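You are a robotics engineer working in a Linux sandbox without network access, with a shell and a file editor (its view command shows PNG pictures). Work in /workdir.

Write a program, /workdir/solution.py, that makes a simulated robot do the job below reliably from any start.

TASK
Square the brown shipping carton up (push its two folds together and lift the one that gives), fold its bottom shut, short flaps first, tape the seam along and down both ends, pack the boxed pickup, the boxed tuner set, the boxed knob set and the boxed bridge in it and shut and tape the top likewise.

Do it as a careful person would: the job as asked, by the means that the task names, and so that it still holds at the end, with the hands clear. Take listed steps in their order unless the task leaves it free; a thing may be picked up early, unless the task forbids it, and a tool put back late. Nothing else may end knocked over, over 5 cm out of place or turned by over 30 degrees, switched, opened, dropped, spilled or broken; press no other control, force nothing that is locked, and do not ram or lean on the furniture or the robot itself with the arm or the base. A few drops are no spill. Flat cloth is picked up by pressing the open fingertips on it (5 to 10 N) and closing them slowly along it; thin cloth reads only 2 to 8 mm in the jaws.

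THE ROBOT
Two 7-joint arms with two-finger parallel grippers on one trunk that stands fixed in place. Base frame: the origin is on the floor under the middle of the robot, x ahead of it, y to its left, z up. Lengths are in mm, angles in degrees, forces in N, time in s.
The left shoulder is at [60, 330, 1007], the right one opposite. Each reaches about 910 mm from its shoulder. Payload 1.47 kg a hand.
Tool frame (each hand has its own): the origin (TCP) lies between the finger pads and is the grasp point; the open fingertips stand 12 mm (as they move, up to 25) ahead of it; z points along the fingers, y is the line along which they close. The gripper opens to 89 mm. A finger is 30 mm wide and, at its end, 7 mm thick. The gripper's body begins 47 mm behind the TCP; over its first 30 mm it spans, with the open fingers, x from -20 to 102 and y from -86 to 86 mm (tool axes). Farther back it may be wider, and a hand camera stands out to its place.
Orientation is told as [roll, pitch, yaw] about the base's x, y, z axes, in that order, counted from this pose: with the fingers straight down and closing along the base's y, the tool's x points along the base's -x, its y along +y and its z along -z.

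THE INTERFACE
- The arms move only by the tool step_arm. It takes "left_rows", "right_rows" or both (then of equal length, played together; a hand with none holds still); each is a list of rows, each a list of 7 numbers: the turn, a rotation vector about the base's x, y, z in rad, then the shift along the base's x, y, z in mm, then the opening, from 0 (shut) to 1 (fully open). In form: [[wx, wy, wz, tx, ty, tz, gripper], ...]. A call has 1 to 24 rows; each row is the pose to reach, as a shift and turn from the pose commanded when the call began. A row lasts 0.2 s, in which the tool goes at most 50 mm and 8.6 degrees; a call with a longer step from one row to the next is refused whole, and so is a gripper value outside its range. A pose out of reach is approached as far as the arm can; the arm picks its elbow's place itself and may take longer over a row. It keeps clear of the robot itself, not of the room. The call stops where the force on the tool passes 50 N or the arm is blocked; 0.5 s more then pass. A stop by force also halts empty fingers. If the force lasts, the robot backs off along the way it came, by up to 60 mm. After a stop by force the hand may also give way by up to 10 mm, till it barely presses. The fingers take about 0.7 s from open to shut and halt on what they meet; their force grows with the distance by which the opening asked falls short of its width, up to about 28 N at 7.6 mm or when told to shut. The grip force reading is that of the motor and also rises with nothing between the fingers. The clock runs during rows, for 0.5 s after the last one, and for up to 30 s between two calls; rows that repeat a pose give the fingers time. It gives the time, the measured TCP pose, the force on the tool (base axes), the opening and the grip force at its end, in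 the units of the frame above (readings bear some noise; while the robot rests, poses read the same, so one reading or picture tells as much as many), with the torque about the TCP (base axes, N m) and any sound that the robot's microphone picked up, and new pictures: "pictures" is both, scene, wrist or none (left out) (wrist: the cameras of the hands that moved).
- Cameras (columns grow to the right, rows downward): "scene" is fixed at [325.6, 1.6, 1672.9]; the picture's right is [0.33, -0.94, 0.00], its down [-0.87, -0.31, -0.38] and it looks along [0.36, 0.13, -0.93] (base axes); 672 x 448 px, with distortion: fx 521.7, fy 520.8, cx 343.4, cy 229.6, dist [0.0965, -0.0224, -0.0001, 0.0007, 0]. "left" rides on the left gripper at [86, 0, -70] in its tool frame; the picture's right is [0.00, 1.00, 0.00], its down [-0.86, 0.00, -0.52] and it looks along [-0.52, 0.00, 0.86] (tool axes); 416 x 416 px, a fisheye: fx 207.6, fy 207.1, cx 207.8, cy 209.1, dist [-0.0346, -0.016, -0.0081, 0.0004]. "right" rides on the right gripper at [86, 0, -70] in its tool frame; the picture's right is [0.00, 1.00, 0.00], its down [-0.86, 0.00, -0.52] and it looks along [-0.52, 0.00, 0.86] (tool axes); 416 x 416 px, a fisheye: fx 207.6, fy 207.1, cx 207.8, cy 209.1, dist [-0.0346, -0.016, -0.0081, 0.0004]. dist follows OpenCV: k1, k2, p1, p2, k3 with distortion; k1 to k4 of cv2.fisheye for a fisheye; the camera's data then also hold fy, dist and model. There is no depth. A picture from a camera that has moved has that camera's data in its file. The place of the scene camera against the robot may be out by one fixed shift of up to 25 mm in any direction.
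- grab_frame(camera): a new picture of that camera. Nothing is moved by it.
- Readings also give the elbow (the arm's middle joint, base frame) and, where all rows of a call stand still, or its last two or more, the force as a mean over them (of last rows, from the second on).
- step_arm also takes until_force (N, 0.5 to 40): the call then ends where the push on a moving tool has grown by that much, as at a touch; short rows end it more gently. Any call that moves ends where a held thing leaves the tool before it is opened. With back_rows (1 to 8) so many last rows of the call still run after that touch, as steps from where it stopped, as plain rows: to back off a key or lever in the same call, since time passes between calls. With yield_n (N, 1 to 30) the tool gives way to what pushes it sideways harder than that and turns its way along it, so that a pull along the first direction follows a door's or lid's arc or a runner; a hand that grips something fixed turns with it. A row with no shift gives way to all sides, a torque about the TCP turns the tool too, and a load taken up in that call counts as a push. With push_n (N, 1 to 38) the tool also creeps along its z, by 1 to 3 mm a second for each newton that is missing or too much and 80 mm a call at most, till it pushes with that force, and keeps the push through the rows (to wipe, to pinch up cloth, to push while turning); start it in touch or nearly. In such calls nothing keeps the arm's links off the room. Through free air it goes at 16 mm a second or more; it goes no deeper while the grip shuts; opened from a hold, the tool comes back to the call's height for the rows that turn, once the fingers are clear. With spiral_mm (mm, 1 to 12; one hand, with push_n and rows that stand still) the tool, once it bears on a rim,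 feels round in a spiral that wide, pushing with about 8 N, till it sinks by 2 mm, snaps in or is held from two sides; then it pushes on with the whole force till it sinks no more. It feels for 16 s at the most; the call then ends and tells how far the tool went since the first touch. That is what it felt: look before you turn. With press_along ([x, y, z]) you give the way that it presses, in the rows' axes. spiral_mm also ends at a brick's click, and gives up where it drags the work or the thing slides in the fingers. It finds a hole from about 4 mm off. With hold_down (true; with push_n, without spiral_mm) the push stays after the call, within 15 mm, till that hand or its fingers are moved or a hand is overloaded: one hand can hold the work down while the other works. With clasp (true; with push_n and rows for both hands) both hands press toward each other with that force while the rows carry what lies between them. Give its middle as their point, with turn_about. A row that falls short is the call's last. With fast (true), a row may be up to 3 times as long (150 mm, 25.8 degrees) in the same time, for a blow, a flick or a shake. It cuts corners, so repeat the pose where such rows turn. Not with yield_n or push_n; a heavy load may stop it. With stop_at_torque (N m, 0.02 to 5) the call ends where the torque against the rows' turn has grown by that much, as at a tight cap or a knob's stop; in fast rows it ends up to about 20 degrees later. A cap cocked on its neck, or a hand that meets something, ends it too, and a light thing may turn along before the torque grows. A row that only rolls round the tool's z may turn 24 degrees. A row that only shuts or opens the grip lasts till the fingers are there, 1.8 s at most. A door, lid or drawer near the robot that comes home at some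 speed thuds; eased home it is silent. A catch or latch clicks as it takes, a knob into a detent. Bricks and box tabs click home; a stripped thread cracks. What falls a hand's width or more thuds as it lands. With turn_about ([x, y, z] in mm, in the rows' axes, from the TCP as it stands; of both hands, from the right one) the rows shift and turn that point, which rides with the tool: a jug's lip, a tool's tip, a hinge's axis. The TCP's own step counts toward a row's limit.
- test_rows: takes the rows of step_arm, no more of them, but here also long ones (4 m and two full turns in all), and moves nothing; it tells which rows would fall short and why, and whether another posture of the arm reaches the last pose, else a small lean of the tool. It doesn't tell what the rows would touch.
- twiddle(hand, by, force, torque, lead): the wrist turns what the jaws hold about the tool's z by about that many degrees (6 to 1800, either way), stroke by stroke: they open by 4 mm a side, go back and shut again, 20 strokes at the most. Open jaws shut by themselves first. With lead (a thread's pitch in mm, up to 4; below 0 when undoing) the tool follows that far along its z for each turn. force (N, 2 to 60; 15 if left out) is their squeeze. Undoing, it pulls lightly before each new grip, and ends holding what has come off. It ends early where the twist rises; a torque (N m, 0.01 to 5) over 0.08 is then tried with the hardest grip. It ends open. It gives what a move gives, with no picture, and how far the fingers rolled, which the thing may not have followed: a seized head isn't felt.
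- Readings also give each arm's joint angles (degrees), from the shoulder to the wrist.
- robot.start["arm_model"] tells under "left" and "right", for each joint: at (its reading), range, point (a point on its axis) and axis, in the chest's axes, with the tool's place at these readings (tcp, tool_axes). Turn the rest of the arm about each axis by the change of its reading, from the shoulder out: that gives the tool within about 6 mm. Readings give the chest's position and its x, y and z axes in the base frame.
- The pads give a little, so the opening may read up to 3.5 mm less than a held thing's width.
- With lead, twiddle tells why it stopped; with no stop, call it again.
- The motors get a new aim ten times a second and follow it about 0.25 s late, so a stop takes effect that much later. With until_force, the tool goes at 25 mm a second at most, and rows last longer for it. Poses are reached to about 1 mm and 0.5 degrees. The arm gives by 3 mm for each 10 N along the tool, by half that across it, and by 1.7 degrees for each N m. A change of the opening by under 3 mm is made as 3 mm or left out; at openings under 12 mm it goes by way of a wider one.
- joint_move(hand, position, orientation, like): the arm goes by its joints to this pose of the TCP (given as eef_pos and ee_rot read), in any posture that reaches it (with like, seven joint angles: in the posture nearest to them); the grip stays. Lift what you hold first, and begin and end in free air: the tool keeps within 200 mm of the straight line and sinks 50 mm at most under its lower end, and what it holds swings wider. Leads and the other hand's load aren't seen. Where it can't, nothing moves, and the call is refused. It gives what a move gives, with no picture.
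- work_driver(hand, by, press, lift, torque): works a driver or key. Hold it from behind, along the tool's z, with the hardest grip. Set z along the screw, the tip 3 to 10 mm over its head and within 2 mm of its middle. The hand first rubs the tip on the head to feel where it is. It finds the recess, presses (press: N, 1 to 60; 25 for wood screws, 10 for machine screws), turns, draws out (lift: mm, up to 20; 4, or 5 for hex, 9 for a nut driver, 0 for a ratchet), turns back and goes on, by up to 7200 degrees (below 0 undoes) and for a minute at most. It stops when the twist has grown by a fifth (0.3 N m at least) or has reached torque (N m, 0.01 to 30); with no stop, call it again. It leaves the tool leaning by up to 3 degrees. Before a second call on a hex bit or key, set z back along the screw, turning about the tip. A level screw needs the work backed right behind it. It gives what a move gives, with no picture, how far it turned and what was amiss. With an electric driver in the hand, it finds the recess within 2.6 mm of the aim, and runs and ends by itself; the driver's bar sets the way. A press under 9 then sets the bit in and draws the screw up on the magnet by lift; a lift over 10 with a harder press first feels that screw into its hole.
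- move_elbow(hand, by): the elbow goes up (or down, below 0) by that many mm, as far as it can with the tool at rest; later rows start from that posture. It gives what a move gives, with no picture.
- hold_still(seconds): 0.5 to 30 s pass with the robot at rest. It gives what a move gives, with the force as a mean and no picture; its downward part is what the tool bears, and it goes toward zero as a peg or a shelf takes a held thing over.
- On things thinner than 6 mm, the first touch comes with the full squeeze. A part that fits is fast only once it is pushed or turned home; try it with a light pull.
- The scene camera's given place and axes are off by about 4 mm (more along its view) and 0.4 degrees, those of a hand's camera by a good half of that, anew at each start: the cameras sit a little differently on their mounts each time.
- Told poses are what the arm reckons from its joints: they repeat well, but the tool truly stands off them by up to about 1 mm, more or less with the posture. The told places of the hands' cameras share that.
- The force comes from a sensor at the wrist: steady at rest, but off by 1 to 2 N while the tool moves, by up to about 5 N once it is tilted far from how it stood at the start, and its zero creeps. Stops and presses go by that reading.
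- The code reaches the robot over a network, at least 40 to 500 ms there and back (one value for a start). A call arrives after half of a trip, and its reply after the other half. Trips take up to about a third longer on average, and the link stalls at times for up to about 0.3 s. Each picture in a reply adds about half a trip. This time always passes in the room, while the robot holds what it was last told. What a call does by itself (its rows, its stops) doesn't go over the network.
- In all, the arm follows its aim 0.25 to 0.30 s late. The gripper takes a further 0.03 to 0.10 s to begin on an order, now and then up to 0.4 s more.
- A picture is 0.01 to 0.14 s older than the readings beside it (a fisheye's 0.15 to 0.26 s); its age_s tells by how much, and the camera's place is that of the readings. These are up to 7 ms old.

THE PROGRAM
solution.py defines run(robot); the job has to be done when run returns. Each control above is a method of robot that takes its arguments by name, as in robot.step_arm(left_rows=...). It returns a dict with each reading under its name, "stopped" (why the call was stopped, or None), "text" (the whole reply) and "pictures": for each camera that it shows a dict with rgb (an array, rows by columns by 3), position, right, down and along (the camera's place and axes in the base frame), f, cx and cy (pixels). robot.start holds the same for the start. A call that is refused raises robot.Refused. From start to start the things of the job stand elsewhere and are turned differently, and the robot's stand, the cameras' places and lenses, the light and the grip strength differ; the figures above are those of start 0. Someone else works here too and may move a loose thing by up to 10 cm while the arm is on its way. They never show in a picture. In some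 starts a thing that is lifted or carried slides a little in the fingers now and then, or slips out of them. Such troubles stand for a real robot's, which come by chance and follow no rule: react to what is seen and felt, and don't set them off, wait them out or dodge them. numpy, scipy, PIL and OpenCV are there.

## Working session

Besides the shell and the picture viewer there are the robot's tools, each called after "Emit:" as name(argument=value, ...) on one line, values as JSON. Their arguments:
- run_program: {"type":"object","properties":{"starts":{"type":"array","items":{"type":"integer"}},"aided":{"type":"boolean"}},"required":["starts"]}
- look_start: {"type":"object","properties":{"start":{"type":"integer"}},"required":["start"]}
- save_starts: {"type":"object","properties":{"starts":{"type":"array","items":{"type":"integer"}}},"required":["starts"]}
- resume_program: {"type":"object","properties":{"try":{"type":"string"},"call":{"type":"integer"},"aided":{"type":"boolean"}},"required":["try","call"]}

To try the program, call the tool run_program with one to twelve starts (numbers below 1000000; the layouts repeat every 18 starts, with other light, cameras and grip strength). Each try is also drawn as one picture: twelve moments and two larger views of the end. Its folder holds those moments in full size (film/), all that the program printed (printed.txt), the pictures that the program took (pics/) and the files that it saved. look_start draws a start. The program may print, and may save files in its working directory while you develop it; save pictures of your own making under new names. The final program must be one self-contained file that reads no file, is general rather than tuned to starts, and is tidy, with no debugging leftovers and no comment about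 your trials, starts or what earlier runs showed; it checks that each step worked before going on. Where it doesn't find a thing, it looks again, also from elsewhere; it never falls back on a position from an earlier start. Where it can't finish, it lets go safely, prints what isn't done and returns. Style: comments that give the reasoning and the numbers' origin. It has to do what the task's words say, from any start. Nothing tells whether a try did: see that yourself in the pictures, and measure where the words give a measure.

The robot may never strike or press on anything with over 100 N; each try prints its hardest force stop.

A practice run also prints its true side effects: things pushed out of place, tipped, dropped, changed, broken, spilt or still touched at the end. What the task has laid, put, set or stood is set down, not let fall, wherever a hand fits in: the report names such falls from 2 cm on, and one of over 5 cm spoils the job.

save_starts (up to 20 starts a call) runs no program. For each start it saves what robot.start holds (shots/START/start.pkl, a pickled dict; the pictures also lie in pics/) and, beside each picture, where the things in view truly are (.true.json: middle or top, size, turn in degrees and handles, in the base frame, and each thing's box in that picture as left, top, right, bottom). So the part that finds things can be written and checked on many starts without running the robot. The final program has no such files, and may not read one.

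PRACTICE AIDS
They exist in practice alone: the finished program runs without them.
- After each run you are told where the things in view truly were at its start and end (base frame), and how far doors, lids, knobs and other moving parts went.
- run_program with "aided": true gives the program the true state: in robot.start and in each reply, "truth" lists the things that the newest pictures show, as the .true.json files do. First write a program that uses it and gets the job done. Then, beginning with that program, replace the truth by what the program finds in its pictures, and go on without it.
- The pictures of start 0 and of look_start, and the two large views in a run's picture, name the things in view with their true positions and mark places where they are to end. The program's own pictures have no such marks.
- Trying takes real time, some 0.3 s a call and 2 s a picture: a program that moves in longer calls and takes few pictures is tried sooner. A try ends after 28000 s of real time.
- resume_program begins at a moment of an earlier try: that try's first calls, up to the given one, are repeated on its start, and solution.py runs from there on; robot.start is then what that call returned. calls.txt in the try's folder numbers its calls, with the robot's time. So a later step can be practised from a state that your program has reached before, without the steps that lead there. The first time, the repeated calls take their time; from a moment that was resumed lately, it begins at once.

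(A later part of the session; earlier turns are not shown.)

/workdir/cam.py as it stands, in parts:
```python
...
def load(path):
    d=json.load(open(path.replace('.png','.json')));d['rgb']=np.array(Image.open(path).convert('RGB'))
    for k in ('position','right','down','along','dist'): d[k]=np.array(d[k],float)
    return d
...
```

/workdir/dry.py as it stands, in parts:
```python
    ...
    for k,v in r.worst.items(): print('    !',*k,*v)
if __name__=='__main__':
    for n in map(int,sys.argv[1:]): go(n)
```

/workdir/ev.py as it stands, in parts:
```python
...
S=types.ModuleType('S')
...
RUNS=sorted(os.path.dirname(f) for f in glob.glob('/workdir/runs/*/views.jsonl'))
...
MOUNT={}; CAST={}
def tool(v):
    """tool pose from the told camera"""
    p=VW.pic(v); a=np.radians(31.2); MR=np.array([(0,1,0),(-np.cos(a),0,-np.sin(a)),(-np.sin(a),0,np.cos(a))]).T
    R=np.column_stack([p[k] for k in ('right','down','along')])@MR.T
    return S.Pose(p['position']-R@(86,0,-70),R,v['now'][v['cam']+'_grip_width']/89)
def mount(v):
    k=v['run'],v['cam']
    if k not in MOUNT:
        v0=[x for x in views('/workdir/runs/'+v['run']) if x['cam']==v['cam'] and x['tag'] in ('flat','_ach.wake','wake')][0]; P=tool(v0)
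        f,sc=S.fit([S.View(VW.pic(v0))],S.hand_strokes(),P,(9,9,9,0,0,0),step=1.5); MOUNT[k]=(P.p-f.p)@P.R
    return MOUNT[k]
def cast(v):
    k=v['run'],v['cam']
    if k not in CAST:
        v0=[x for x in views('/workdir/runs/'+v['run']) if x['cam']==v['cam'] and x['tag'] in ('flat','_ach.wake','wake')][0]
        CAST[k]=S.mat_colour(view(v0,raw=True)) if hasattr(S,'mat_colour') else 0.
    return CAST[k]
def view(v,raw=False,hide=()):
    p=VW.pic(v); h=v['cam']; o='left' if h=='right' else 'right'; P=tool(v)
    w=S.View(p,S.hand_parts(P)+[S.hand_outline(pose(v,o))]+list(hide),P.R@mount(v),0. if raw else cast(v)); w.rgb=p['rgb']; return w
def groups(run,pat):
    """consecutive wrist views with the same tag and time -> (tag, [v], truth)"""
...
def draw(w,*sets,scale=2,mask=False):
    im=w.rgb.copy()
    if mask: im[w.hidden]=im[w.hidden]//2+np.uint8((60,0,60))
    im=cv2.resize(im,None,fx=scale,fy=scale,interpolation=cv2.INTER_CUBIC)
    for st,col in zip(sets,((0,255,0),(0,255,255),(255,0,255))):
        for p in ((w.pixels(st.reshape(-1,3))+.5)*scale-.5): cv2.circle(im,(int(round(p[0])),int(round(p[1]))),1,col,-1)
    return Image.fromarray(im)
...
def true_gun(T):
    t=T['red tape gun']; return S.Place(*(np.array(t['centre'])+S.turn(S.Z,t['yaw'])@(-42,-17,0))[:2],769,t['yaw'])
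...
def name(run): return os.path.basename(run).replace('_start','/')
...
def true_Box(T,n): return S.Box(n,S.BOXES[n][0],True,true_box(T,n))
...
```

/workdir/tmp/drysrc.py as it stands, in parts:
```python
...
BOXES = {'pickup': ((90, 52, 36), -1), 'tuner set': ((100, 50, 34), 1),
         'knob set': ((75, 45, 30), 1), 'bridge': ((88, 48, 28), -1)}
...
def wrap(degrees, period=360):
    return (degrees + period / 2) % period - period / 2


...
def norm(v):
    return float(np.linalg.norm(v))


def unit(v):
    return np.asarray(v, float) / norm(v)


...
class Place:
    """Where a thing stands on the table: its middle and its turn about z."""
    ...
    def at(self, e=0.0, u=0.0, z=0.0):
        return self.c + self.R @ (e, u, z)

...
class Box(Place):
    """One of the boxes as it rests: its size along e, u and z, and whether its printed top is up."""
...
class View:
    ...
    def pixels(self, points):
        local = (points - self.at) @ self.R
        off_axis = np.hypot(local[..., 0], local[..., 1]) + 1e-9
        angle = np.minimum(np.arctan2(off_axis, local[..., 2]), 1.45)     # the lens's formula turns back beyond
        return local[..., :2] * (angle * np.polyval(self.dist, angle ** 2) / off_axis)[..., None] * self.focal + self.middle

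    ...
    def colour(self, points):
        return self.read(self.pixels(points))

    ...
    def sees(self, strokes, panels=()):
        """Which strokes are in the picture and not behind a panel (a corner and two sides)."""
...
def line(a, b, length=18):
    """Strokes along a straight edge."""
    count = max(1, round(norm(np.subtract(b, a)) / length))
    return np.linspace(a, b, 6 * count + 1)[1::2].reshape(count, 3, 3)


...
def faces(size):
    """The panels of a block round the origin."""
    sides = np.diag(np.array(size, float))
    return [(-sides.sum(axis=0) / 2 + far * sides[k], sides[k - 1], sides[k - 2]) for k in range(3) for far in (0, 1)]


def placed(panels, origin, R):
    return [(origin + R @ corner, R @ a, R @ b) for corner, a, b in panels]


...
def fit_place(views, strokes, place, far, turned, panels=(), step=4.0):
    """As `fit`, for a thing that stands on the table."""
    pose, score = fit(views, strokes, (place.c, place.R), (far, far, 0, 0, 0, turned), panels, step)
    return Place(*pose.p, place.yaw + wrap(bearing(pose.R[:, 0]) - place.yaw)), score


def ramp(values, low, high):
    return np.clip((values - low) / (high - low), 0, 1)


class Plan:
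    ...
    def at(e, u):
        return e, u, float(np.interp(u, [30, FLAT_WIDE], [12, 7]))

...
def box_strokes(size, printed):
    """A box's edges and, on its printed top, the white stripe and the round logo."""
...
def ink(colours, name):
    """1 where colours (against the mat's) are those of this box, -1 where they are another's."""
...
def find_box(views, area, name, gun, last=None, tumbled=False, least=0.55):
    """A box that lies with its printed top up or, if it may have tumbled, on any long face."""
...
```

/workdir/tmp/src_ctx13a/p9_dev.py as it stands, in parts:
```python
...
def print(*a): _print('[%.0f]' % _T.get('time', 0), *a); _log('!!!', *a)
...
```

```bash
cd /workdir && ./mv.sh 055_start124 490 600 | cut -c1-200; grep -n "knob\|bridge" runs/055_start124/dev.txt | cut -c1-170; sed -n 1,22p src/p3_steps.py
```

```text
490.2 set_box:1648 |l 577 -20 813 F -0.4 0.6 0.0 w27/0 
493.6 set_box:1652 |l 562 -22 1000 F 0.1 0.5 0.2 w27/0 
502.0 park:1975 |l 482 122 1015 F -0.2 0.6 0.5 w89/0 
505.8 park:1975 |l 442 194 1023 F 0.1 0.8 0.4 w89/0 
512.0 fetch:1991 |r 772 -175 1000 F -0.2 -0.7 -0.7 w0/19 
514.5 approach:1806 |r 802 -168 892 F -0.3 -0.4 -0.6 w0/19 
517.7 approach:1806 |r 806 -166 831 F 0.0 -0.5 -0.7 w0/19 
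520.5 fetch:1994 |r 806 -166 826 F -0.1 -0.4 -0.6 w0/19 
522.7 slide_box:1573 |r 806 -166 796 F -0.2 -0.6 -0.8 w0/19 
524.0 slide_box:1574 |r 806 -165 793 F 0.0 -0.5 -0.2 w0/19 
525.4 slide_box:1574 |r 806 -165 791 F 0.0 -0.5 -0.2 w0/19 
526.8 slide_box:1574 |r 806 -165 789 F -0.1 -0.3 -0.4 w0/18 
528.0 slide_box:1574 |r 806 -165 785 F -0.1 -0.7 -0.5 w0/19 
529.9 let_go:1734 |r 800 -167 811 F -0.2 -0.7 -0.5 w0/19 
531.9 rise:1744 |r 785 -170 959 F 0.0 -0.5 -0.3 w0/19 
537.1 travel:1750 |l 520 200 1060 F -0.1 0.4 0.3 w89/0 |r 519 -200 1060 F 0.1 -0.3 0.2 w89/0 
543.8 park:1975 |l 442 193 1024 F 0.4 0.6 0.5 w89/0 
547.7 fetch:1991 |r 791 -83 1000 F -0.3 -0.6 -0.8 w0/23 
550.1 approach:1806 |r 796 -81 891 F -0.4 -0.8 -0.7 w0/22 
552.6 approach:1806 |r 797 -80 833 F -0.6 -0.4 -0.8 w0/23 
555.0 fetch:1994 |r 797 -80 828 F -0.3 -0.6 -0.9 w0/23 
557.3 slide_box:1573 |r 797 -80 798 F -0.4 -0.6 -0.9 w0/23 
558.6 slide_box:1574 |r 797 -80 798 F -1.2 -0.9 1.7 w0/23 
559.9 slide_box:1574 |r 798 -80 798 F -1.9 -1.0 2.8 w0/23 
561.2 slide_box:1574 |r 798 -80 798 F -2.4 -1.5 4.2 w0/22 
563.8 slide_box:1575 |r 729 -137 797 F 1.4 1.1 4.0 w0/22 
566.2 slide_box:1576 |r 727 -138 1000 F -0.1 -1.0 -1.0 w0/23 
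570.8 fetch:1991 |r 695 -165 1001 F 0.1 -0.1 0.4 w65/0 
573.2 approach:1806 |r 729 -156 892 F -0.3 -0.5 0.3 w65/0 
576.4 approach:1806 |r 733 -155 812 F -0.2 -0.3 0.4 w65/0 
578.8 fetch:1994 |r 732 -155 807 F 0.1 -0.5 0.2 w65/0 
581.1 grasp_box:1585 |r 732 -156 778 F 0.3 -0.3 0.4 w65/0 
583.1 grasp_box:1587 |r 732 -156 779 F 0.1 -0.3 0.4 w44/16 
586.1 grasp_box:1593 |r 698 -164 999 F 0.7 -0.8 -1.1 w44/16 
591.9 stow:2009 |r 623 -85 1000 F -0.1 -0.7 -0.3 w44/16 
597.1 stow:2009 |r 562 -22 1001 F 0.0 -0.6 -0.1 w44/16 
4:16 wake.survey.spot box knob set (813, -166) turned -102 [0.68, 0.55, 0.55] err +0.7 +1.2 +0.7 t0.5
5:16 wake.survey.spot box bridge (779, -306) turned -93 [0.66, 0.47, 0.39] err +1.6 +2.1 -0.6 t0.5
12:47 _ach.square.survey.spot box knob set (813, -166) turned -102 [0.67, 0.67, 0.55] err +0.7 +1.2 +1.1 t0.4
13:47 _ach.square.survey.spot box bridge (779, -305) turned -91 [0.65, 0.64, 0.47] err +1.3 +2.1 +0.7 t0.5
63:== pack the knob set 493.6
64:514 _ach.pack.fetch.approach.spot box knob set (813, -164) turned -104 [0.69, 0.68, 0.37] err -1.2 +0.8 -1.2 t0.2
65:518 _ach.pack.fetch.approach.spot box knob set (814, -165) turned -103 [0.65, 0.37, 0.3] err -0.5 +1.5 +0.2 t0.2
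66:!!! Trying to pack the knob set: the right hand does not feel the surface where it was seen.
68:539 _ach.survey.spot box knob set (807, -78) turned -100 [0.68, 0.54, 0.53] err +0.6 -0.1 +0.6 t0.4
69:539 _ach.survey.spot box bridge (779, -305) turned -91 [0.64, 0.63, 0.48] err +1.2 +1.8 +0.7 t0.5
70:550 _ach.pack.fetch.approach.spot box knob set (807, -76) turned -101 [0.66, 0.63, 0.4] err -1.0 +0.2 +0.1 t0.2
71:553 _ach.pack.fetch.approach.spot box knob set (808, -77) turned -101 [0.67, 0.45, 0.24] err +0.3 +0.9 -0.4 t0.2
72:566 _ach.pack.fetch.spot box knob set (739, -134) turned -103 [0.68, 0.6, 0.37] err -0.6 +1.9 -1.3 t0.3
73:573 _ach.pack.fetch.approach.spot box knob set (738, -134) turned -102 [0.75, 0.75, 0.5] err +0.0 +1.0 -0.3 t0.2
74:576 _ach.pack.fetch.approach.spot box knob set (738, -134) turned -102 [0.74, 0.72, 0.32] err -0.1 +0.9 -0.3 t0.2
77:   packed knob set [0.8, 0.65] ('-0.2 +0.5 -0.1', 796.0, 0)
78:== pack the bridge 618.5
79:628 _ach.pack.fetch.approach.spot box bridge (779, -304) turned -92 [0.71, 0.71, 0.41] err +0.3 +2.5 -0.2 t0.2
80:631 _ach.pack.fetch.approach.spot box bridge (779, -304) turned -91 [0.68, 0.37, 0.37] err +0.3 +1.8 +0.7 t0.2
81:642 _ach.pack.fetch.spot box bridge (765, -280) turned -93 [0.72, 0.45, 0.41] err -0.8 +2.0 -0.6 t0.3
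82:650 _ach.pack.fetch.approach.spot box bridge (763, -281) turned -92 [0.71, 0.71, 0.49] err -0.4 +0.5 -0.2 t0.2
83:652 _ach.pack.fetch.approach.spot box bridge (763, -281) turned -93 [0.74, 0.74, 0.52] err -0.1 +0.3 -0.6 t0.2
86:   packed bridge [0.72, 0.57] ('+1.5 -0.6 -0.8', 797.0, 0)


# ------------------------------------------------------------------ the carton

def press(arms, hand, normal, force, free, stiffness, limit=12.0):
    """Go on against a surface until it pushes back with about `force`.

    `free` is the force read in free air. Tells how far the hand had to go.
    """
    gone = 0.0
    for _ in range(6):
        missing = force - (arms.force(hand) - free) @ normal
        if abs(missing) < 0.25 * force:
            return gone
        step = float(np.clip(missing / stiffness, -4, 4))
        gone += step
        if abs(gone) > limit:
            break
        arms.move(**{hand: shifted(arms.aim[hand], -step * normal)})
    raise Trouble('the %s hand does not feel the surface where it was seen' % hand)
```

```bash
cd /workdir && cat > tmp/t61.py <<'EOF'
from ev import *
import warnings; warnings.simplefilter('ignore')
from PIL import ImageDraw
out=[]; DS=[]
for run in [r for r in RUNS if int(r.split("/")[-1][:3]) in (44,46,51,53,54,55)]:
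    try: G=groups(run,r'.*(survey|fetch\.approach|fetch\.spot|fetch).*')
    except AssertionError: continue
    for tag,vs,T in G:
        if 'fetch_gun' in tag: continue
        N={}
        for v in vs: N.update(v['T'])
        for v in vs: mount(v); cast(v)
        DS.append((run,tag,vs,N,T))
pickle.dump((DS,MOUNT,CAST),open('tmp/ds.pkl','wb'))
print(len(DS))
import collections; print(collections.Counter(d[1] for d in DS))
EOF
time ./py tmp/t61.py
cat > tmp/t62.py <<'EOF'
from ev import *
import warnings; warnings.simplefilter('ignore')
from PIL import ImageDraw
DS,M,C=pickle.load(open('tmp/ds.pkl','rb')); MOUNT.update(M); CAST.update(C)
P=[]
for run,tag,vs,N,T in DS:
    for v in vs:
        w=view(v)
        for n in S.BOXES:
            t=v['T'].get('boxed '+n)
            if not t or t['centre'][2]>760 or t['tilt']>3: continue
            b=true_Box(v['T'],n); l,wd,h=b.size
            top=np.array([b.at(e*l,u*wd,h/2) for e in np.linspace(-0.15,0.4,8) for u in (-0.3,-0.15,0,0.15)])
            c=w.colour(top)
            if np.isfinite(c[:,0]).mean()<.7: continue
            P.append((n,name(run),tag,np.linalg.norm(w.at-b.c),np.nanmedian(c,axis=0),{k:np.nanmean(S.ink(c,k)) for k in S.BOXES}))
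pickle.dump(P,open('tmp/p.pkl','wb'))
im=Image.new('RGB',(1400,700),'white'); d=ImageDraw.Draw(im)
col={'pickup':'blue','tuner set':'red','knob set':'green','bridge':'black'}
for k in range(-10,11):
    for o in (0,700):
        d.line([(o+350+k*35*2,0),(o+350+k*70,700)] if abs(k)<=5 else [(0,0),(0,0)],fill='#ddd' if k else '#888'); d.line([(o,350+k*50),(o+700,350+k*50)],fill='#ddd' if k else '#888')
for n,r,tag,dist,c,i in P:
    for x,y in ((350+c[1]*350,350-c[2]*500),(1050+c[0]*175,350-c[2]*500)): d.ellipse([x-2,y-2,x+2,y+2],fill=col[n])
im.save('tmp/a.png'); print(len(P))
EOF
time ./py tmp/t62.py
```

```text
712
Counter({'_ach.pack.fetch.approach': 478, '_ach.survey': 89, '_ach.pack.fetch': 59, 'wake.survey': 48, '_ach.square.survey': 38})
1735
real	0m7.347s
user	0m6.635s
sys	0m0.450s

real	0m17.788s
user	0m15.557s
sys	0m0.327s
```

View /workdir/tmp/a.png

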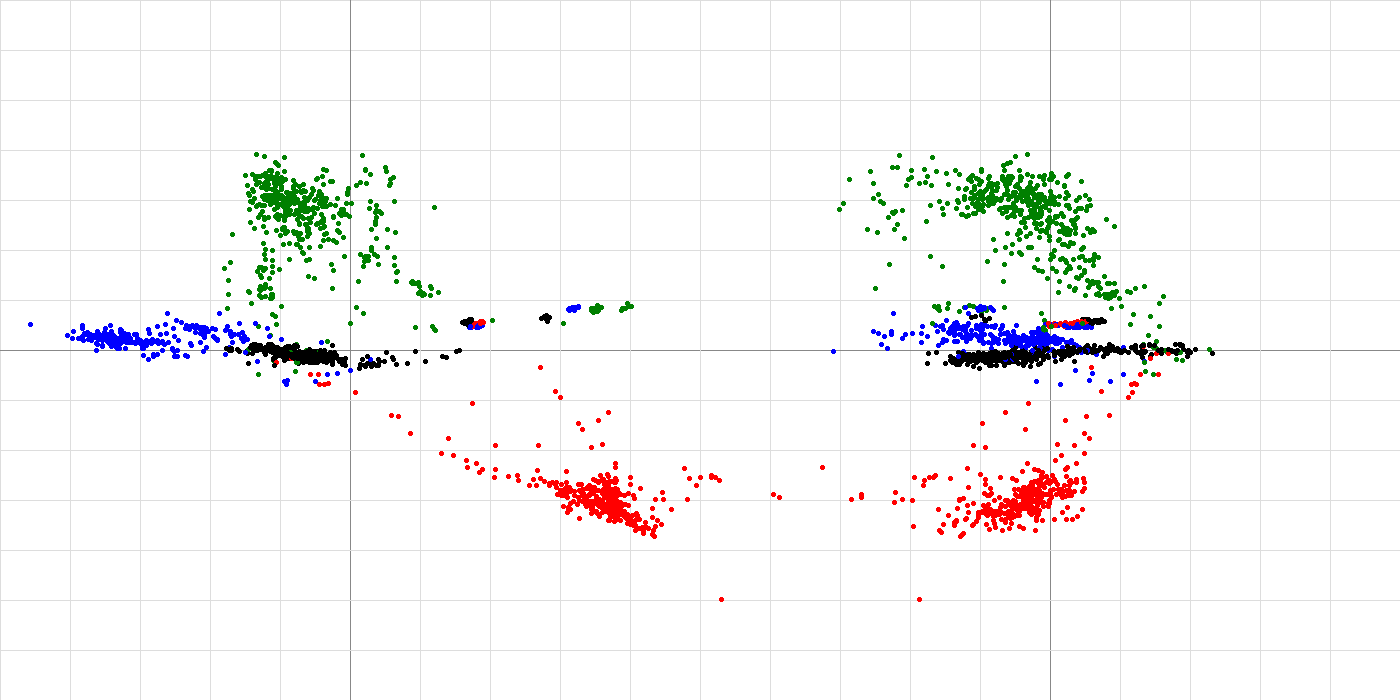

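```bash
cd /workdir && cat > tmp/t63.py <<'EOF'
from ev import *
import warnings; warnings.simplefilter('ignore')
DS,M,C=pickle.load(open('tmp/ds.pkl','rb')); MOUNT.update(M); CAST.update(C)
k=int(sys.argv[1]); R={}
def fit_box(views, rough, far, turned):
    place, score = S.fit_place(views, S.box_strokes(rough.size, rough.printed), rough, far, turned, S.faces(rough.size), 2.5)
    return (*place.c,place.yaw), score
S.fit_box=fit_box; S.best_of=lambda fits,least: list(fits)
for i,(run,tag,vs,N,T) in enumerate(DS):
    if i%2!=k: continue
    if 'approach' in tag and (i//2)%2: continue
    if 'red tape gun' not in T: continue
    on=[n for n in S.BOXES if 'boxed '+n in N and N['boxed '+n]['centre'][2]<760]
    if not on: continue
    ws=[view(v) for v in vs]
    if 'survey' in tag: area=(300,-480),(950,480)
    else:
        p=tool(vs[0]).p; area=p[:2]-250,p[:2]+250
    for n in S.BOXES:
        R[i,n]=S.find_box(ws,area,n,true_gun(T))
pickle.dump(R,open(f'tmp/fits{k}.pkl','wb'))
EOF
time (./py tmp/t63.py 0 & ./py tmp/t63.py 1; wait)
```

```text
real	5m56.812s
user	11m30.422s
sys	0m4.419s
```

```bash
cd /workdir && cat > tmp/t64.py <<'EOF'
"""colours of top and sides for every cached candidate"""
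from ev import *
import warnings; warnings.simplefilter('ignore')
DS,M,C=pickle.load(open('tmp/ds.pkl','rb')); MOUNT.update(M); CAST.update(C)
R={**pickle.load(open('tmp/fits0.pkl','rb')),**pickle.load(open('tmp/fits1.pkl','rb'))}
rows=[]
for i in sorted({i for i,_ in R}):
    run,tag,vs,N,T=DS[i]; ws=[view(v) for v in vs]
    B={n:T['boxed '+n] for n in S.BOXES if 'boxed '+n in T}
    for n in S.BOXES:
        for pl,sc in R[i,n]:
            if sc<.3: continue
            b=S.Box(n,S.BOXES[n][0],True,S.Place(*pl)); l,wd,h=b.size
            lab='clutter'
            for m,t in B.items():
                d=np.linalg.norm((np.array(t['centre'])-b.c)[:2])
                if d<45 and t['centre'][2]<760 and 'boxed '+m in N: lab=m if m!=n else 'true' if d<8 and abs(S.wrap(t['yaw']-b.yaw,180))<8 else 'off'
                elif d<80 and lab=='clutter' and t['centre'][2]>=760 : lab='packed'
            top=np.array([b.at(e*l,u*wd,h/2) for e in np.linspace(-0.15,0.4,8) for u in (-0.3,-0.15,0,0.15)])
            tops=[w.colour(top) for w in ws]; sides=[]
            for w in ws:
                pts=[]
                for c,a,bb in S.placed(S.faces(b.size)[:4],b.c,b.R):
                    mid=c+(a+bb)/2; nrm=S.unit(mid-b.c)
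                    if nrm@S.unit(w.at-mid)>0.3: pts+=[c+x*a+y*bb for x in (.3,.43,.57,.7) for y in (.3,.43,.57,.7)]
                sides.append(w.colour(np.array(pts)) if pts else np.zeros((0,3)))
            rows.append(dict(i=i,run=name(run),tag=tag,n=n,lab=lab,edge=sc,tops=tops,sides=sides,pl=pl,left=('boxed '+n in T and T['boxed '+n]['centre'][2]<760)))
pickle.dump(rows,open('tmp/rows.pkl','wb')); print(len(rows))
EOF
./py tmp/t64.py
cat > tmp/t65.py <<'EOF'
from ev import *
import warnings; warnings.simplefilter('ignore')
from PIL import ImageDraw
rows=pickle.load(open('tmp/rows.pkl','rb'))
im=Image.new('RGB',(1400,1200),'white'); d=ImageDraw.Draw(im)
col={'pickup':'blue','tuner set':'red','knob set':'green','bridge':'black'}
for oy,key in ((300,'tops'),(900,'sides')):
  for k in range(-5,6):
    for o in (0,700):
        d.line([(o+350+k*70,oy-300),(o+350+k*70,oy+300)],fill='#ddd' if k else '#888'); d.line([(o,oy+k*50),(o+700,oy+k*50)],fill='#ddd' if k else '#888')
  for r in rows:
    if r['lab']!='true': continue
    for c in r[key]:
        if len(c)==0 or np.isfinite(c[:,0]).mean()<.7: continue
        c=np.nanmedian(c,axis=0)
        for x,y in ((350+c[1]*350,oy-c[2]*500),(1050+c[0]*175,oy-c[2]*500)): d.ellipse([x-2,y-2,x+2,y+2],fill=col[r['n']])
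im.save('tmp/a.png')
EOF
./py tmp/t65.py
```

```text
5584
```

View /workdir/tmp/a.png

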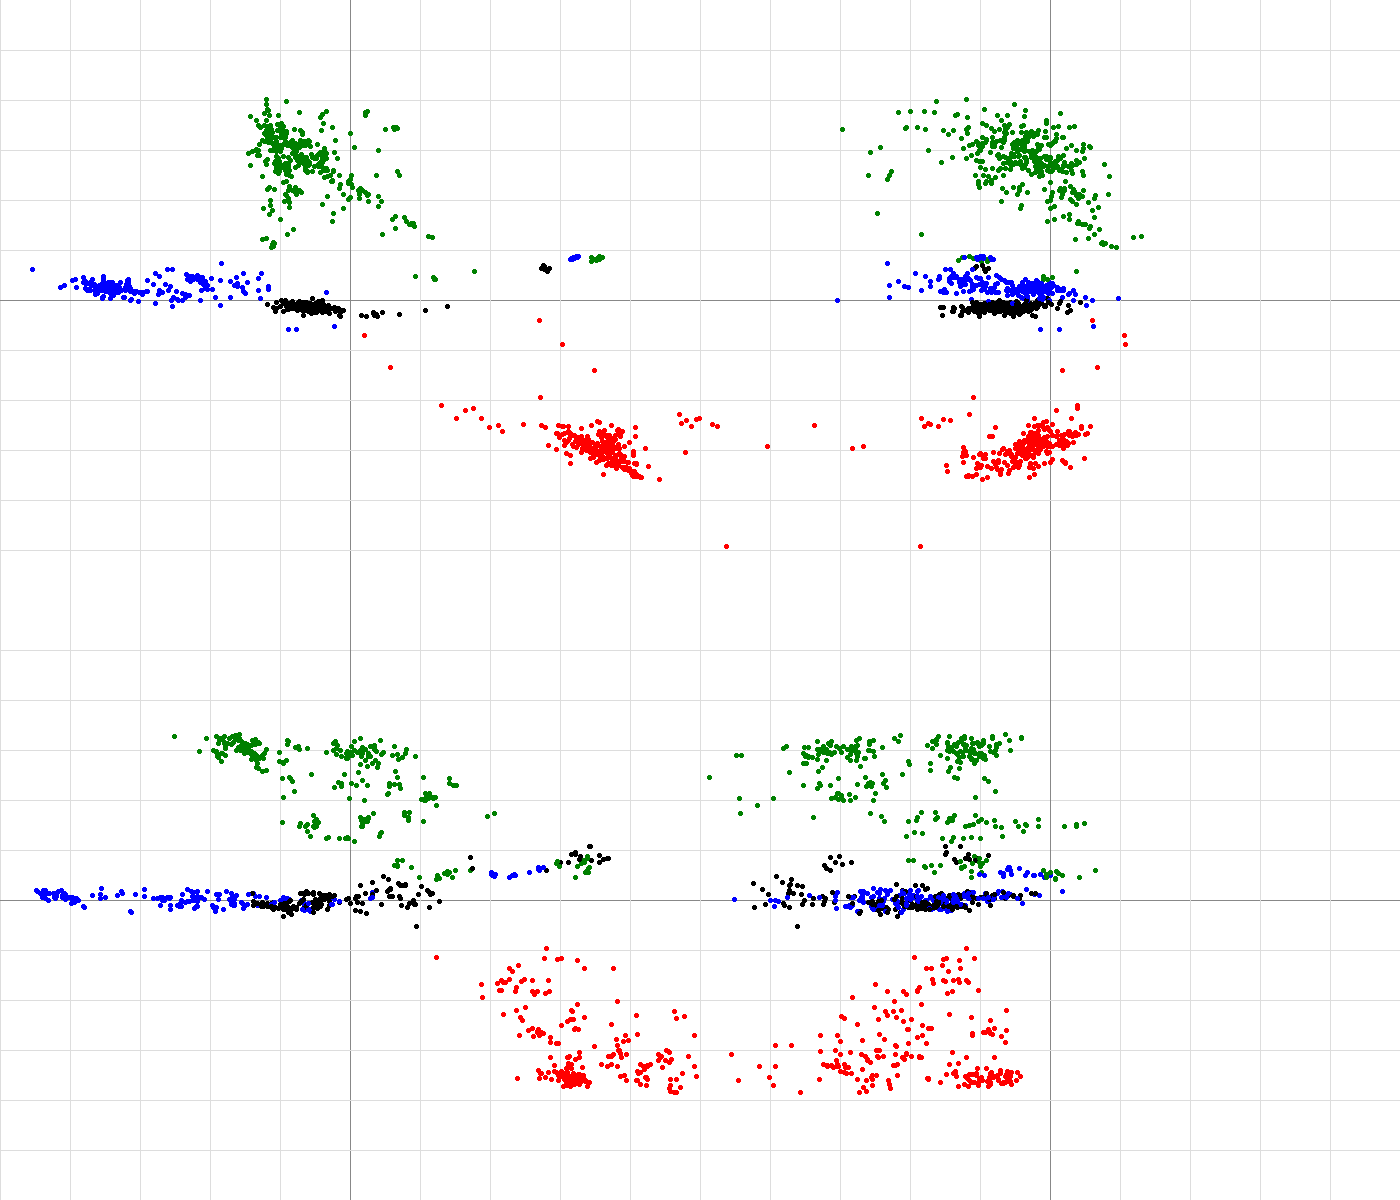

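```bash
cd /workdir && cat > tmp/t66.py <<'EOF'
from ev import *
import warnings, collections; warnings.simplefilter('ignore')
rows=pickle.load(open('tmp/rows.pkl','rb')); ramp=S.ramp
def old(r):
    d=np.nan_to_num([S.ink(c,r['n']) for c in r['tops']]).mean(axis=1); return r['edge']+0.1*d[np.abs(d).argmax()]
def inks(c):
    b,w,g=np.moveaxis(c,-1,0)
    return np.nan_to_num([ramp(-w,.2,.4),ramp(-g,.08,.2),ramp(g-.3*np.abs(w),.06,.16),ramp(-b,0,.3)*ramp(-w,-.3,-.1)])
IDX={n:i for i,n in enumerate(S.BOXES)}
def found(r,sides=True):
    P=[inks(c).mean(axis=1) for c in r['tops']+(r['sides'] if sides else []) if len(c)]
    return np.max(P,axis=0)
def mk(sides,lo,hi,pen):
    def f(r):
        F=found(r,sides); i=IDX[r['n']]
        own=F[i] if i<3 else F[3]-F[:3].max()
        return r['edge']+0.1-pen*(1-ramp(own,lo,hi))
    return f
def report(nm,f,verbose=0):
    print('==',nm)
    for mode,least in (('survey',.55),('close',.42)):
        for n in S.BOXES:
            G=collections.defaultdict(list)
            for r in rows:
                if r['n']==n and ('survey' in r['tag'])==(mode=='survey'): G[r['i']].append((f(r),r))
            tr=[];ob=[];cl=[];mg=[]
            for i,c in G.items():
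                t=max([s for s,r in c if r['lab']=='true'],default=None)
                o=max([(s,r['lab'],r['run'],i) for s,r in c if r['lab'] in S.BOXES],default=(0,))
                k=max([(s,r['lab'],r['run'],i) for s,r in c if r['lab']=='clutter'],default=(0,))
                if t: tr.append((t,c[0][1]['run'],i)); mg.append((t-max(o[0],k[0]),c[0][1]['run'],i))
                ob.append(o); cl.append(k)
            tr.sort(); ob.sort(reverse=True); cl.sort(reverse=True); mg.sort()
            fm=lambda L,k=4:' '.join('%.2f'%x[0] for x in L[:k])
            print(f'{mode:6} {n:9} n{len(tr):3} true<{least}: {sum(t[0]<least for t in tr):2} [{fm(tr)}] otherbox>: {sum(o[0]>least for o in ob):3} [{fm(ob)}] clutter>: {sum(o[0]>least for o in cl):3} [{fm(cl)}] margin [{fm(mg)}]')
            if verbose: print('      ',[x[1:] for x in tr[:3]],[x[1:] for x in ob[:3]],[x[2:] for x in cl[:3]])
if __name__=='__main__':
    report('old',old)
    report('tops',mk(False,0,.5,.3))
    report('both',mk(True,0,.5,.3),1)
EOF
./py tmp/t66.py
```

```text
== old
survey pickup    n124 true<0.55: 12 [0.42 0.42 0.42 0.42] otherbox>:  17 [0.58 0.58 0.58 0.58] clutter>:   0 [0.50 0.49 0.49 0.48] margin [-0.00 0.02 0.02 0.03]
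survey tuner set n124 true<0.55:  0 [0.67 0.68 0.68 0.68] otherbox>:   0 [0.47 0.45 0.00 0.00] clutter>:  27 [0.62 0.62 0.61 0.60] margin [0.07 0.10 0.13 0.13]
survey knob set  n157 true<0.55: 16 [0.46 0.50 0.50 0.50] otherbox>:  76 [0.68 0.67 0.67 0.67] clutter>:   0 [0.53 0.52 0.51 0.51] margin [-0.16 -0.12 -0.11 -0.11]
survey bridge    n137 true<0.55: 12 [0.50 0.50 0.50 0.50] otherbox>:   1 [0.56 0.53 0.43 0.43] clutter>:  10 [0.59 0.59 0.59 0.58] margin [0.04 0.04 0.05 0.05]
close  pickup    n 46 true<0.42:  0 [0.47 0.52 0.67 0.68] otherbox>:  83 [0.57 0.57 0.57 0.56] clutter>:  25 [0.57 0.52 0.51 0.49] margin [0.12 0.30 0.32 0.32]
close  tuner set n120 true<0.42:  0 [0.57 0.64 0.65 0.65] otherbox>:  43 [0.54 0.54 0.52 0.51] clutter>:  57 [0.74 0.71 0.68 0.67] margin [0.25 0.26 0.26 0.27]
close  knob set  n124 true<0.42:  0 [0.56 0.57 0.57 0.59] otherbox>: 102 [0.68 0.67 0.66 0.66] clutter>:  36 [0.58 0.55 0.52 0.49] margin [0.02 0.04 0.05 0.05]
close  bridge    n102 true<0.42:  0 [0.56 0.56 0.59 0.59] otherbox>:  24 [0.55 0.55 0.54 0.53] clutter>:  75 [0.59 0.59 0.54 0.54] margin [0.13 0.14 0.15 0.18]
== tops
survey pickup    n124 true<0.55: 12 [0.45 0.45 0.45 0.45] otherbox>:   0 [0.38 0.38 0.38 0.38] clutter>:   0 [0.49 0.48 0.48 0.47] margin [0.23 0.25 0.25 0.26]
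survey tuner set n124 true<0.55:  0 [0.66 0.68 0.68 0.69] otherbox>:   0 [0.27 0.25 0.00 0.00] clutter>:  67 [0.65 0.62 0.62 0.62] margin [0.08 0.11 0.11 0.11]
survey knob set  n157 true<0.55: 14 [0.47 0.51 0.51 0.51] otherbox>:   0 [0.48 0.47 0.47 0.47] clutter>:   1 [0.56 0.53 0.53 0.52] margin [0.04 0.09 0.10 0.10]
survey bridge    n137 true<0.55:  8 [0.53 0.54 0.54 0.54] otherbox>:   2 [0.57 0.55 0.42 0.42] clutter>:  15 [0.61 0.61 0.59 0.59] margin [0.08 0.08 0.08 0.08]
close  pickup    n 46 true<0.42:  0 [0.43 0.47 0.55 0.60] otherbox>:  11 [0.62 0.61 0.61 0.57] clutter>:   1 [0.45 0.40 0.38 0.35] margin [0.29 0.35 0.35 0.37]
close  tuner set n120 true<0.42:  0 [0.43 0.51 0.54 0.58] otherbox>:   0 [0.35 0.34 0.32 0.31] clutter>:  27 [0.74 0.71 0.68 0.67] margin [0.12 0.17 0.29 0.30]
close  knob set  n124 true<0.42:  0 [0.48 0.52 0.58 0.61] otherbox>:  39 [0.49 0.47 0.46 0.46] clutter>:  11 [0.53 0.50 0.49 0.49] margin [0.04 0.25 0.25 0.26]
close  bridge    n102 true<0.42:  1 [0.37 0.47 0.49 0.50] otherbox>:  31 [0.59 0.57 0.56 0.54] clutter>: 109 [0.60 0.60 0.57 0.56] margin [-0.00 0.11 0.14 0.14]
== both
survey pickup    n124 true<0.55: 12 [0.45 0.45 0.45 0.45] otherbox>:   2 [0.59 0.58 0.54 0.50] clutter>:   0 [0.51 0.51 0.50 0.49] margin [0.14 0.16 0.20 0.21]
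       [('044/9', 72), ('044/9', 78), ('044/9', 84)] [('bridge', '055/120', 611), ('bridge', '053/41', 363), ('bridge', '055/120', 610)] [('051/7', 295), ('051/7', 294), ('055/115', 577)]
survey tuner set n124 true<0.55:  0 [0.69 0.69 0.69 0.69] otherbox>:   0 [0.27 0.25 0.00 0.00] clutter>:  67 [0.65 0.62 0.62 0.62] margin [0.08 0.11 0.11 0.11]
       [('051/16', 225), ('051/16', 224), ('054/107', 482)] [('bridge', '044/4', 63), ('bridge', '046/5', 174), ()] [('051/6', 276), ('046/1', 87), ('051/14', 214)]
survey knob set  n157 true<0.55: 14 [0.47 0.51 0.51 0.51] otherbox>:   0 [0.48 0.47 0.47 0.47] clutter>:   2 [0.57 0.56 0.53 0.53] margin [0.04 0.09 0.10 0.10]
       [('046/6', 179), ('044/4', 53), ('044/4', 59)] [('bridge', '046/12', 107), ('bridge', '055/116', 600), ('bridge', '046/12', 108)] [('044/9', 68), ('051/8', 312), ('051/6', 276)]
survey bridge    n137 true<0.55:  8 [0.53 0.54 0.54 0.54] otherbox>:   2 [0.57 0.55 0.41 0.40] clutter>:  15 [0.61 0.61 0.59 0.59] margin [0.08 0.08 0.08 0.08]
       [('044/4', 50), ('044/4', 56), ('044/9', 69)] [('pickup', '051/6', 285), ('pickup', '051/6', 273), ('pickup', '051/6', 278)] [('051/14', 214), ('051/14', 213), ('044/9', 80)]
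close  pickup    n 46 true<0.42:  0 [0.45 0.47 0.55 0.62] otherbox>:  11 [0.62 0.61 0.61 0.57] clutter>:  18 [0.55 0.54 0.54 0.54] margin [0.24 0.25 0.25 0.26]
       [('053/34', 353), ('054/109', 533), ('046/6', 184)] [('bridge', '053/41', 379), ('bridge', '053/41', 374), ('bridge', '053/41', 371)] [('055/131', 672), ('046/5', 149), ('051/14', 216)]
close  tuner set n120 true<0.42:  0 [0.51 0.64 0.66 0.67] otherbox>:   0 [0.35 0.34 0.32 0.31] clutter>:  40 [0.74 0.71 0.68 0.67] margin [0.23 0.24 0.26 0.27]
       [('046/2', 121), ('053/41', 373), ('051/13', 205)] [('bridge', '055/124', 646), ('bridge', '055/132', 703), ('bridge', '055/115', 590)] [('046/5', 169), ('046/5', 173), ('046/5', 176)]
close  knob set  n124 true<0.42:  0 [0.58 0.62 0.65 0.65] otherbox>:  39 [0.49 0.47 0.46 0.46] clutter>:  24 [0.58 0.56 0.54 0.53] margin [0.17 0.21 0.22 0.22]
       [('053/26', 344), ('053/6', 397), ('051/17', 241)] [('bridge', '046/5', 168), ('bridge', '054/100', 433), ('bridge', '046/5', 172)] [('046/5', 168), ('054/100', 433), ('046/10', 104)]
close  bridge    n102 true<0.42:  0 [0.44 0.50 0.53 0.54] otherbox>:  27 [0.59 0.56 0.55 0.54] clutter>: 103 [0.60 0.60 0.56 0.55] margin [-0.00 0.14 0.17 0.17]
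       [('055/132', 701), ('055/124', 646), ('055/131', 683)] [('pickup', '051/3', 261), ('tuner set', '054/101', 440), ('tuner set', '054/101', 441)] [('051/13', 209), ('055/131', 692), ('046/5', 149)]
```

```bash
cd /workdir && cat > tmp/t67.py <<'EOF'
import sys; sys.path.insert(0,'tmp')
from t66 import *
from PIL import ImageDraw
DS,M,C=pickle.load(open('tmp/ds.pkl','rb')); MOUNT.update(M); CAST.update(C)
def sheet(sets,f):
    W=Image.new('RGB',(160*10,175*len(sets))); d=ImageDraw.Draw(W)
    for y,L in enumerate(sets):
        seen=set(); x=0
        for r in L:
            if r['run'] in seen: continue
            seen.add(r['run']); run,tag,vs,N,T=DS[r['i']]; b=S.Box(r['n'],S.BOXES[r['n']][0],True,S.Place(*r['pl']))
            w=min((view(v) for v in vs),key=lambda w:np.linalg.norm(w.at-b.c)); st=S.box_strokes(b.size,True); st=b.c+st[w.sees(b.c+st@b.R.T,S.placed(S.faces(b.size),b.c,b.R))]@b.R.T
            im=draw(w,st[:,1],scale=2) if len(st) else Image.fromarray(w.rgb).resize((832,832)); p=w.pixels(b.c)*2; h=max(60,2*208*75/np.linalg.norm(w.at-b.c))
            W.paste(im.crop((int(p[0]-h),int(p[1]-h),int(p[0]+h),int(p[1]+h))).resize((160,160)),(160*x,175*y+14))
            d.text((160*x,175*y),f"{r['n'][:4]} {r['run']} {r['tag'][-6:]} {f(r):.2f}",fill='white'); x+=1
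            if x==10: break
    W.save('tmp/a.png')
if __name__=='__main__':
    f=mk(True,0,.5,.3)
    for r in rows: r['s']=f(r)
    sets=[sorted((r for r in rows if r['n']==n and r['lab']!='true' and r['lab'] not in('packed','off')),key=lambda r:-r['s']) for n in S.BOXES]
    best={}
    for r in rows:
        if r['lab']=='true' and r['s']>best.get((r['i'],r['n']),{'s':0})['s']: best[r['i'],r['n']]=r
    sets+=[sorted((r for r in best.values() if r['n']==n),key=lambda r:r['s']) for n in S.BOXES]
    sheet(sets,f)
EOF
./py tmp/t67.py
```

```text
(no output)
```

View /workdir/tmp/a.png

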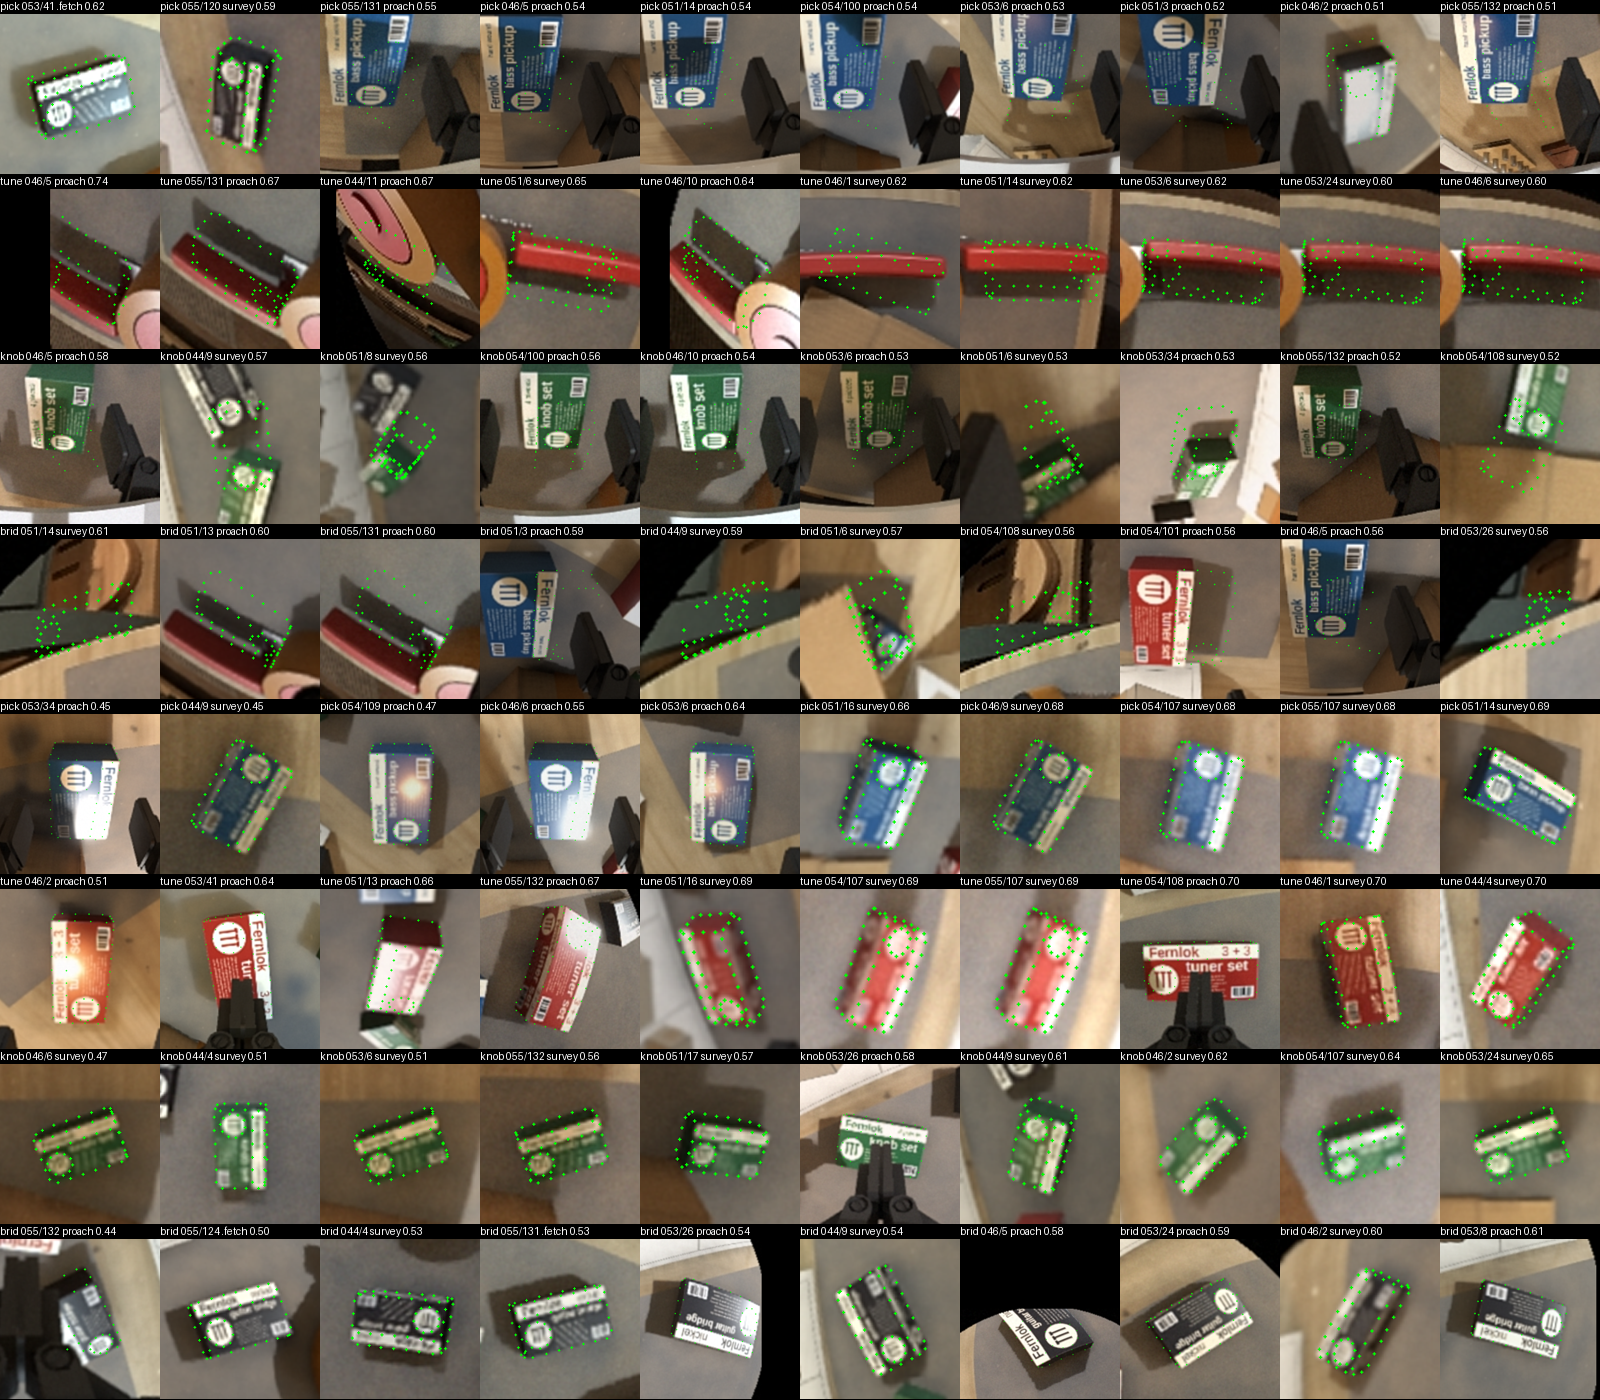

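Emit:
save_starts(starts=[200,201,202,203,204,205,206,207,208,209,210,211,212,213,214,215,216,217,218,219])

```text
shots/200: start.pkl, pics/000_scene.true.json, pics/000_right.true.json, pics/000_left.true.json
shots/201: start.pkl, pics/000_scene.true.json, pics/000_right.true.json, pics/000_left.true.json
shots/202: start.pkl, pics/000_scene.true.json, pics/000_right.true.json, pics/000_left.true.json
shots/203: start.pkl, pics/000_scene.true.json, pics/000_right.true.json, pics/000_left.true.json
shots/204: start.pkl, pics/000_scene.true.json, pics/000_right.true.json, pics/000_left.true.json
shots/205: start.pkl, pics/000_scene.true.json, pics/000_right.true.json, pics/000_left.true.json
shots/206: start.pkl, pics/000_scene.true.json, pics/000_right.true.json, pics/000_left.true.json
shots/207: start.pkl, pics/000_scene.true.json, pics/000_right.true.json, pics/000_left.true.json
shots/208: start.pkl, pics/000_scene.true.json, pics/000_right.true.json, pics/000_left.true.json
shots/209: start.pkl, pics/000_scene.true.json, pics/000_right.true.json, pics/000_left.true.json
shots/210: start.pkl, pics/000_scene.true.json, pics/000_right.true.json, pics/000_left.true.json
shots/211: start.pkl, pics/000_scene.true.json, pics/000_right.true.json, pics/000_left.true.json
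shots/212: start.pkl, pics/000_scene.true.json, pics/000_right.true.json, pics/000_left.true.json
shots/213: start.pkl, pics/000_scene.true.json, pics/000_right.true.json, pics/000_left.true.json
shots/214: start.pkl, pics/000_scene.true.json, pics/000_right.true.json, pics/000_left.true.json
shots/215: start.pkl, pics/000_scene.true.json, pics/000_right.true.json, pics/000_left.true.json
shots/216: start.pkl, pics/000_scene.true.json, pics/000_right.true.json, pics/000_left.true.json
shots/217: start.pkl, pics/000_scene.true.json, pics/000_right.true.json, pics/000_left.true.json
shots/218: start.pkl, pics/000_scene.true.json, pics/000_right.true.json, pics/000_left.true.json
shots/219: start.pkl, pics/000_scene.true.json, pics/000_right.true.json, pics/000_left.true.json
```

Emit:
save_starts(starts=[220,221,222,223,224,225,226,227,228,229,230,231,232,233,234,235,236,237,238,239])

```text
shots/220: start.pkl, pics/000_scene.true.json, pics/000_right.true.json, pics/000_left.true.json
shots/221: start.pkl, pics/000_scene.true.json, pics/000_right.true.json, pics/000_left.true.json
shots/222: start.pkl, pics/000_scene.true.json, pics/000_right.true.json, pics/000_left.true.json
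shots/223: start.pkl, pics/000_scene.true.json, pics/000_right.true.json, pics/000_left.true.json
shots/224: start.pkl, pics/000_scene.true.json, pics/000_right.true.json, pics/000_left.true.json
shots/225: start.pkl, pics/000_scene.true.json, pics/000_right.true.json, pics/000_left.true.json
shots/226: start.pkl, pics/000_scene.true.json, pics/000_right.true.json, pics/000_left.true.json
shots/227: start.pkl, pics/000_scene.true.json, pics/000_right.true.json, pics/000_left.true.json
shots/228: start.pkl, pics/000_scene.true.json, pics/000_right.true.json, pics/000_left.true.json
shots/229: start.pkl, pics/000_scene.true.json, pics/000_right.true.json, pics/000_left.true.json
shots/230: start.pkl, pics/000_scene.true.json, pics/000_right.true.json, pics/000_left.true.json
shots/231: start.pkl, pics/000_scene.true.json, pics/000_right.true.json, pics/000_left.true.json
shots/232: start.pkl, pics/000_scene.true.json, pics/000_right.true.json, pics/000_left.true.json
shots/233: start.pkl, pics/000_scene.true.json, pics/000_right.true.json, pics/000_left.true.json
shots/234: start.pkl, pics/000_scene.true.json, pics/000_right.true.json, pics/000_left.true.json
shots/235: start.pkl, pics/000_scene.true.json, pics/000_right.true.json, pics/000_left.true.json
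shots/236: start.pkl, pics/000_scene.true.json, pics/000_right.true.json, pics/000_left.true.json
shots/237: start.pkl, pics/000_scene.true.json, pics/000_right.true.json, pics/000_left.true.json
shots/238: start.pkl, pics/000_scene.true.json, pics/000_right.true.json, pics/000_left.true.json
shots/239: start.pkl, pics/000_scene.true.json, pics/000_right.true.json, pics/000_left.true.json
```

Emit:
save_starts(starts=[240,241,242,243,244,245,246,247,248,249,250,251,252,253,254,255,256,257,258,259])

```text
shots/240: start.pkl, pics/000_scene.true.json, pics/000_right.true.json, pics/000_left.true.json
shots/241: start.pkl, pics/000_scene.true.json, pics/000_right.true.json, pics/000_left.true.json
shots/242: start.pkl, pics/000_scene.true.json, pics/000_right.true.json, pics/000_left.true.json
shots/243: start.pkl, pics/000_scene.true.json, pics/000_right.true.json, pics/000_left.true.json
shots/244: start.pkl, pics/000_scene.true.json, pics/000_right.true.json, pics/000_left.true.json
shots/245: start.pkl, pics/000_scene.true.json, pics/000_right.true.json, pics/000_left.true.json
shots/246: start.pkl, pics/000_scene.true.json, pics/000_right.true.json, pics/000_left.true.json
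shots/247: start.pkl, pics/000_scene.true.json, pics/000_right.true.json, pics/000_left.true.json
shots/248: start.pkl, pics/000_scene.true.json, pics/000_right.true.json, pics/000_left.true.json
shots/249: start.pkl, pics/000_scene.true.json, pics/000_right.true.json, pics/000_left.true.json
shots/250: start.pkl, pics/000_scene.true.json, pics/000_right.true.json, pics/000_left.true.json
shots/251: start.pkl, pics/000_scene.true.json, pics/000_right.true.json, pics/000_left.true.json
shots/252: start.pkl, pics/000_scene.true.json, pics/000_right.true.json, pics/000_left.true.json
shots/253: start.pkl, pics/000_scene.true.json, pics/000_right.true.json, pics/000_left.true.json
shots/254: start.pkl, pics/000_scene.true.json, pics/000_right.true.json, pics/000_left.true.json
shots/255: start.pkl, pics/000_scene.true.json, pics/000_right.true.json, pics/000_left.true.json
shots/256: start.pkl, pics/000_scene.true.json, pics/000_right.true.json, pics/000_left.true.json
shots/257: start.pkl, pics/000_scene.true.json, pics/000_right.true.json, pics/000_left.true.json
shots/258: start.pkl, pics/000_scene.true.json, pics/000_right.true.json, pics/000_left.true.json
shots/259: start.pkl, pics/000_scene.true.json, pics/000_right.true.json, pics/000_left.true.json
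```

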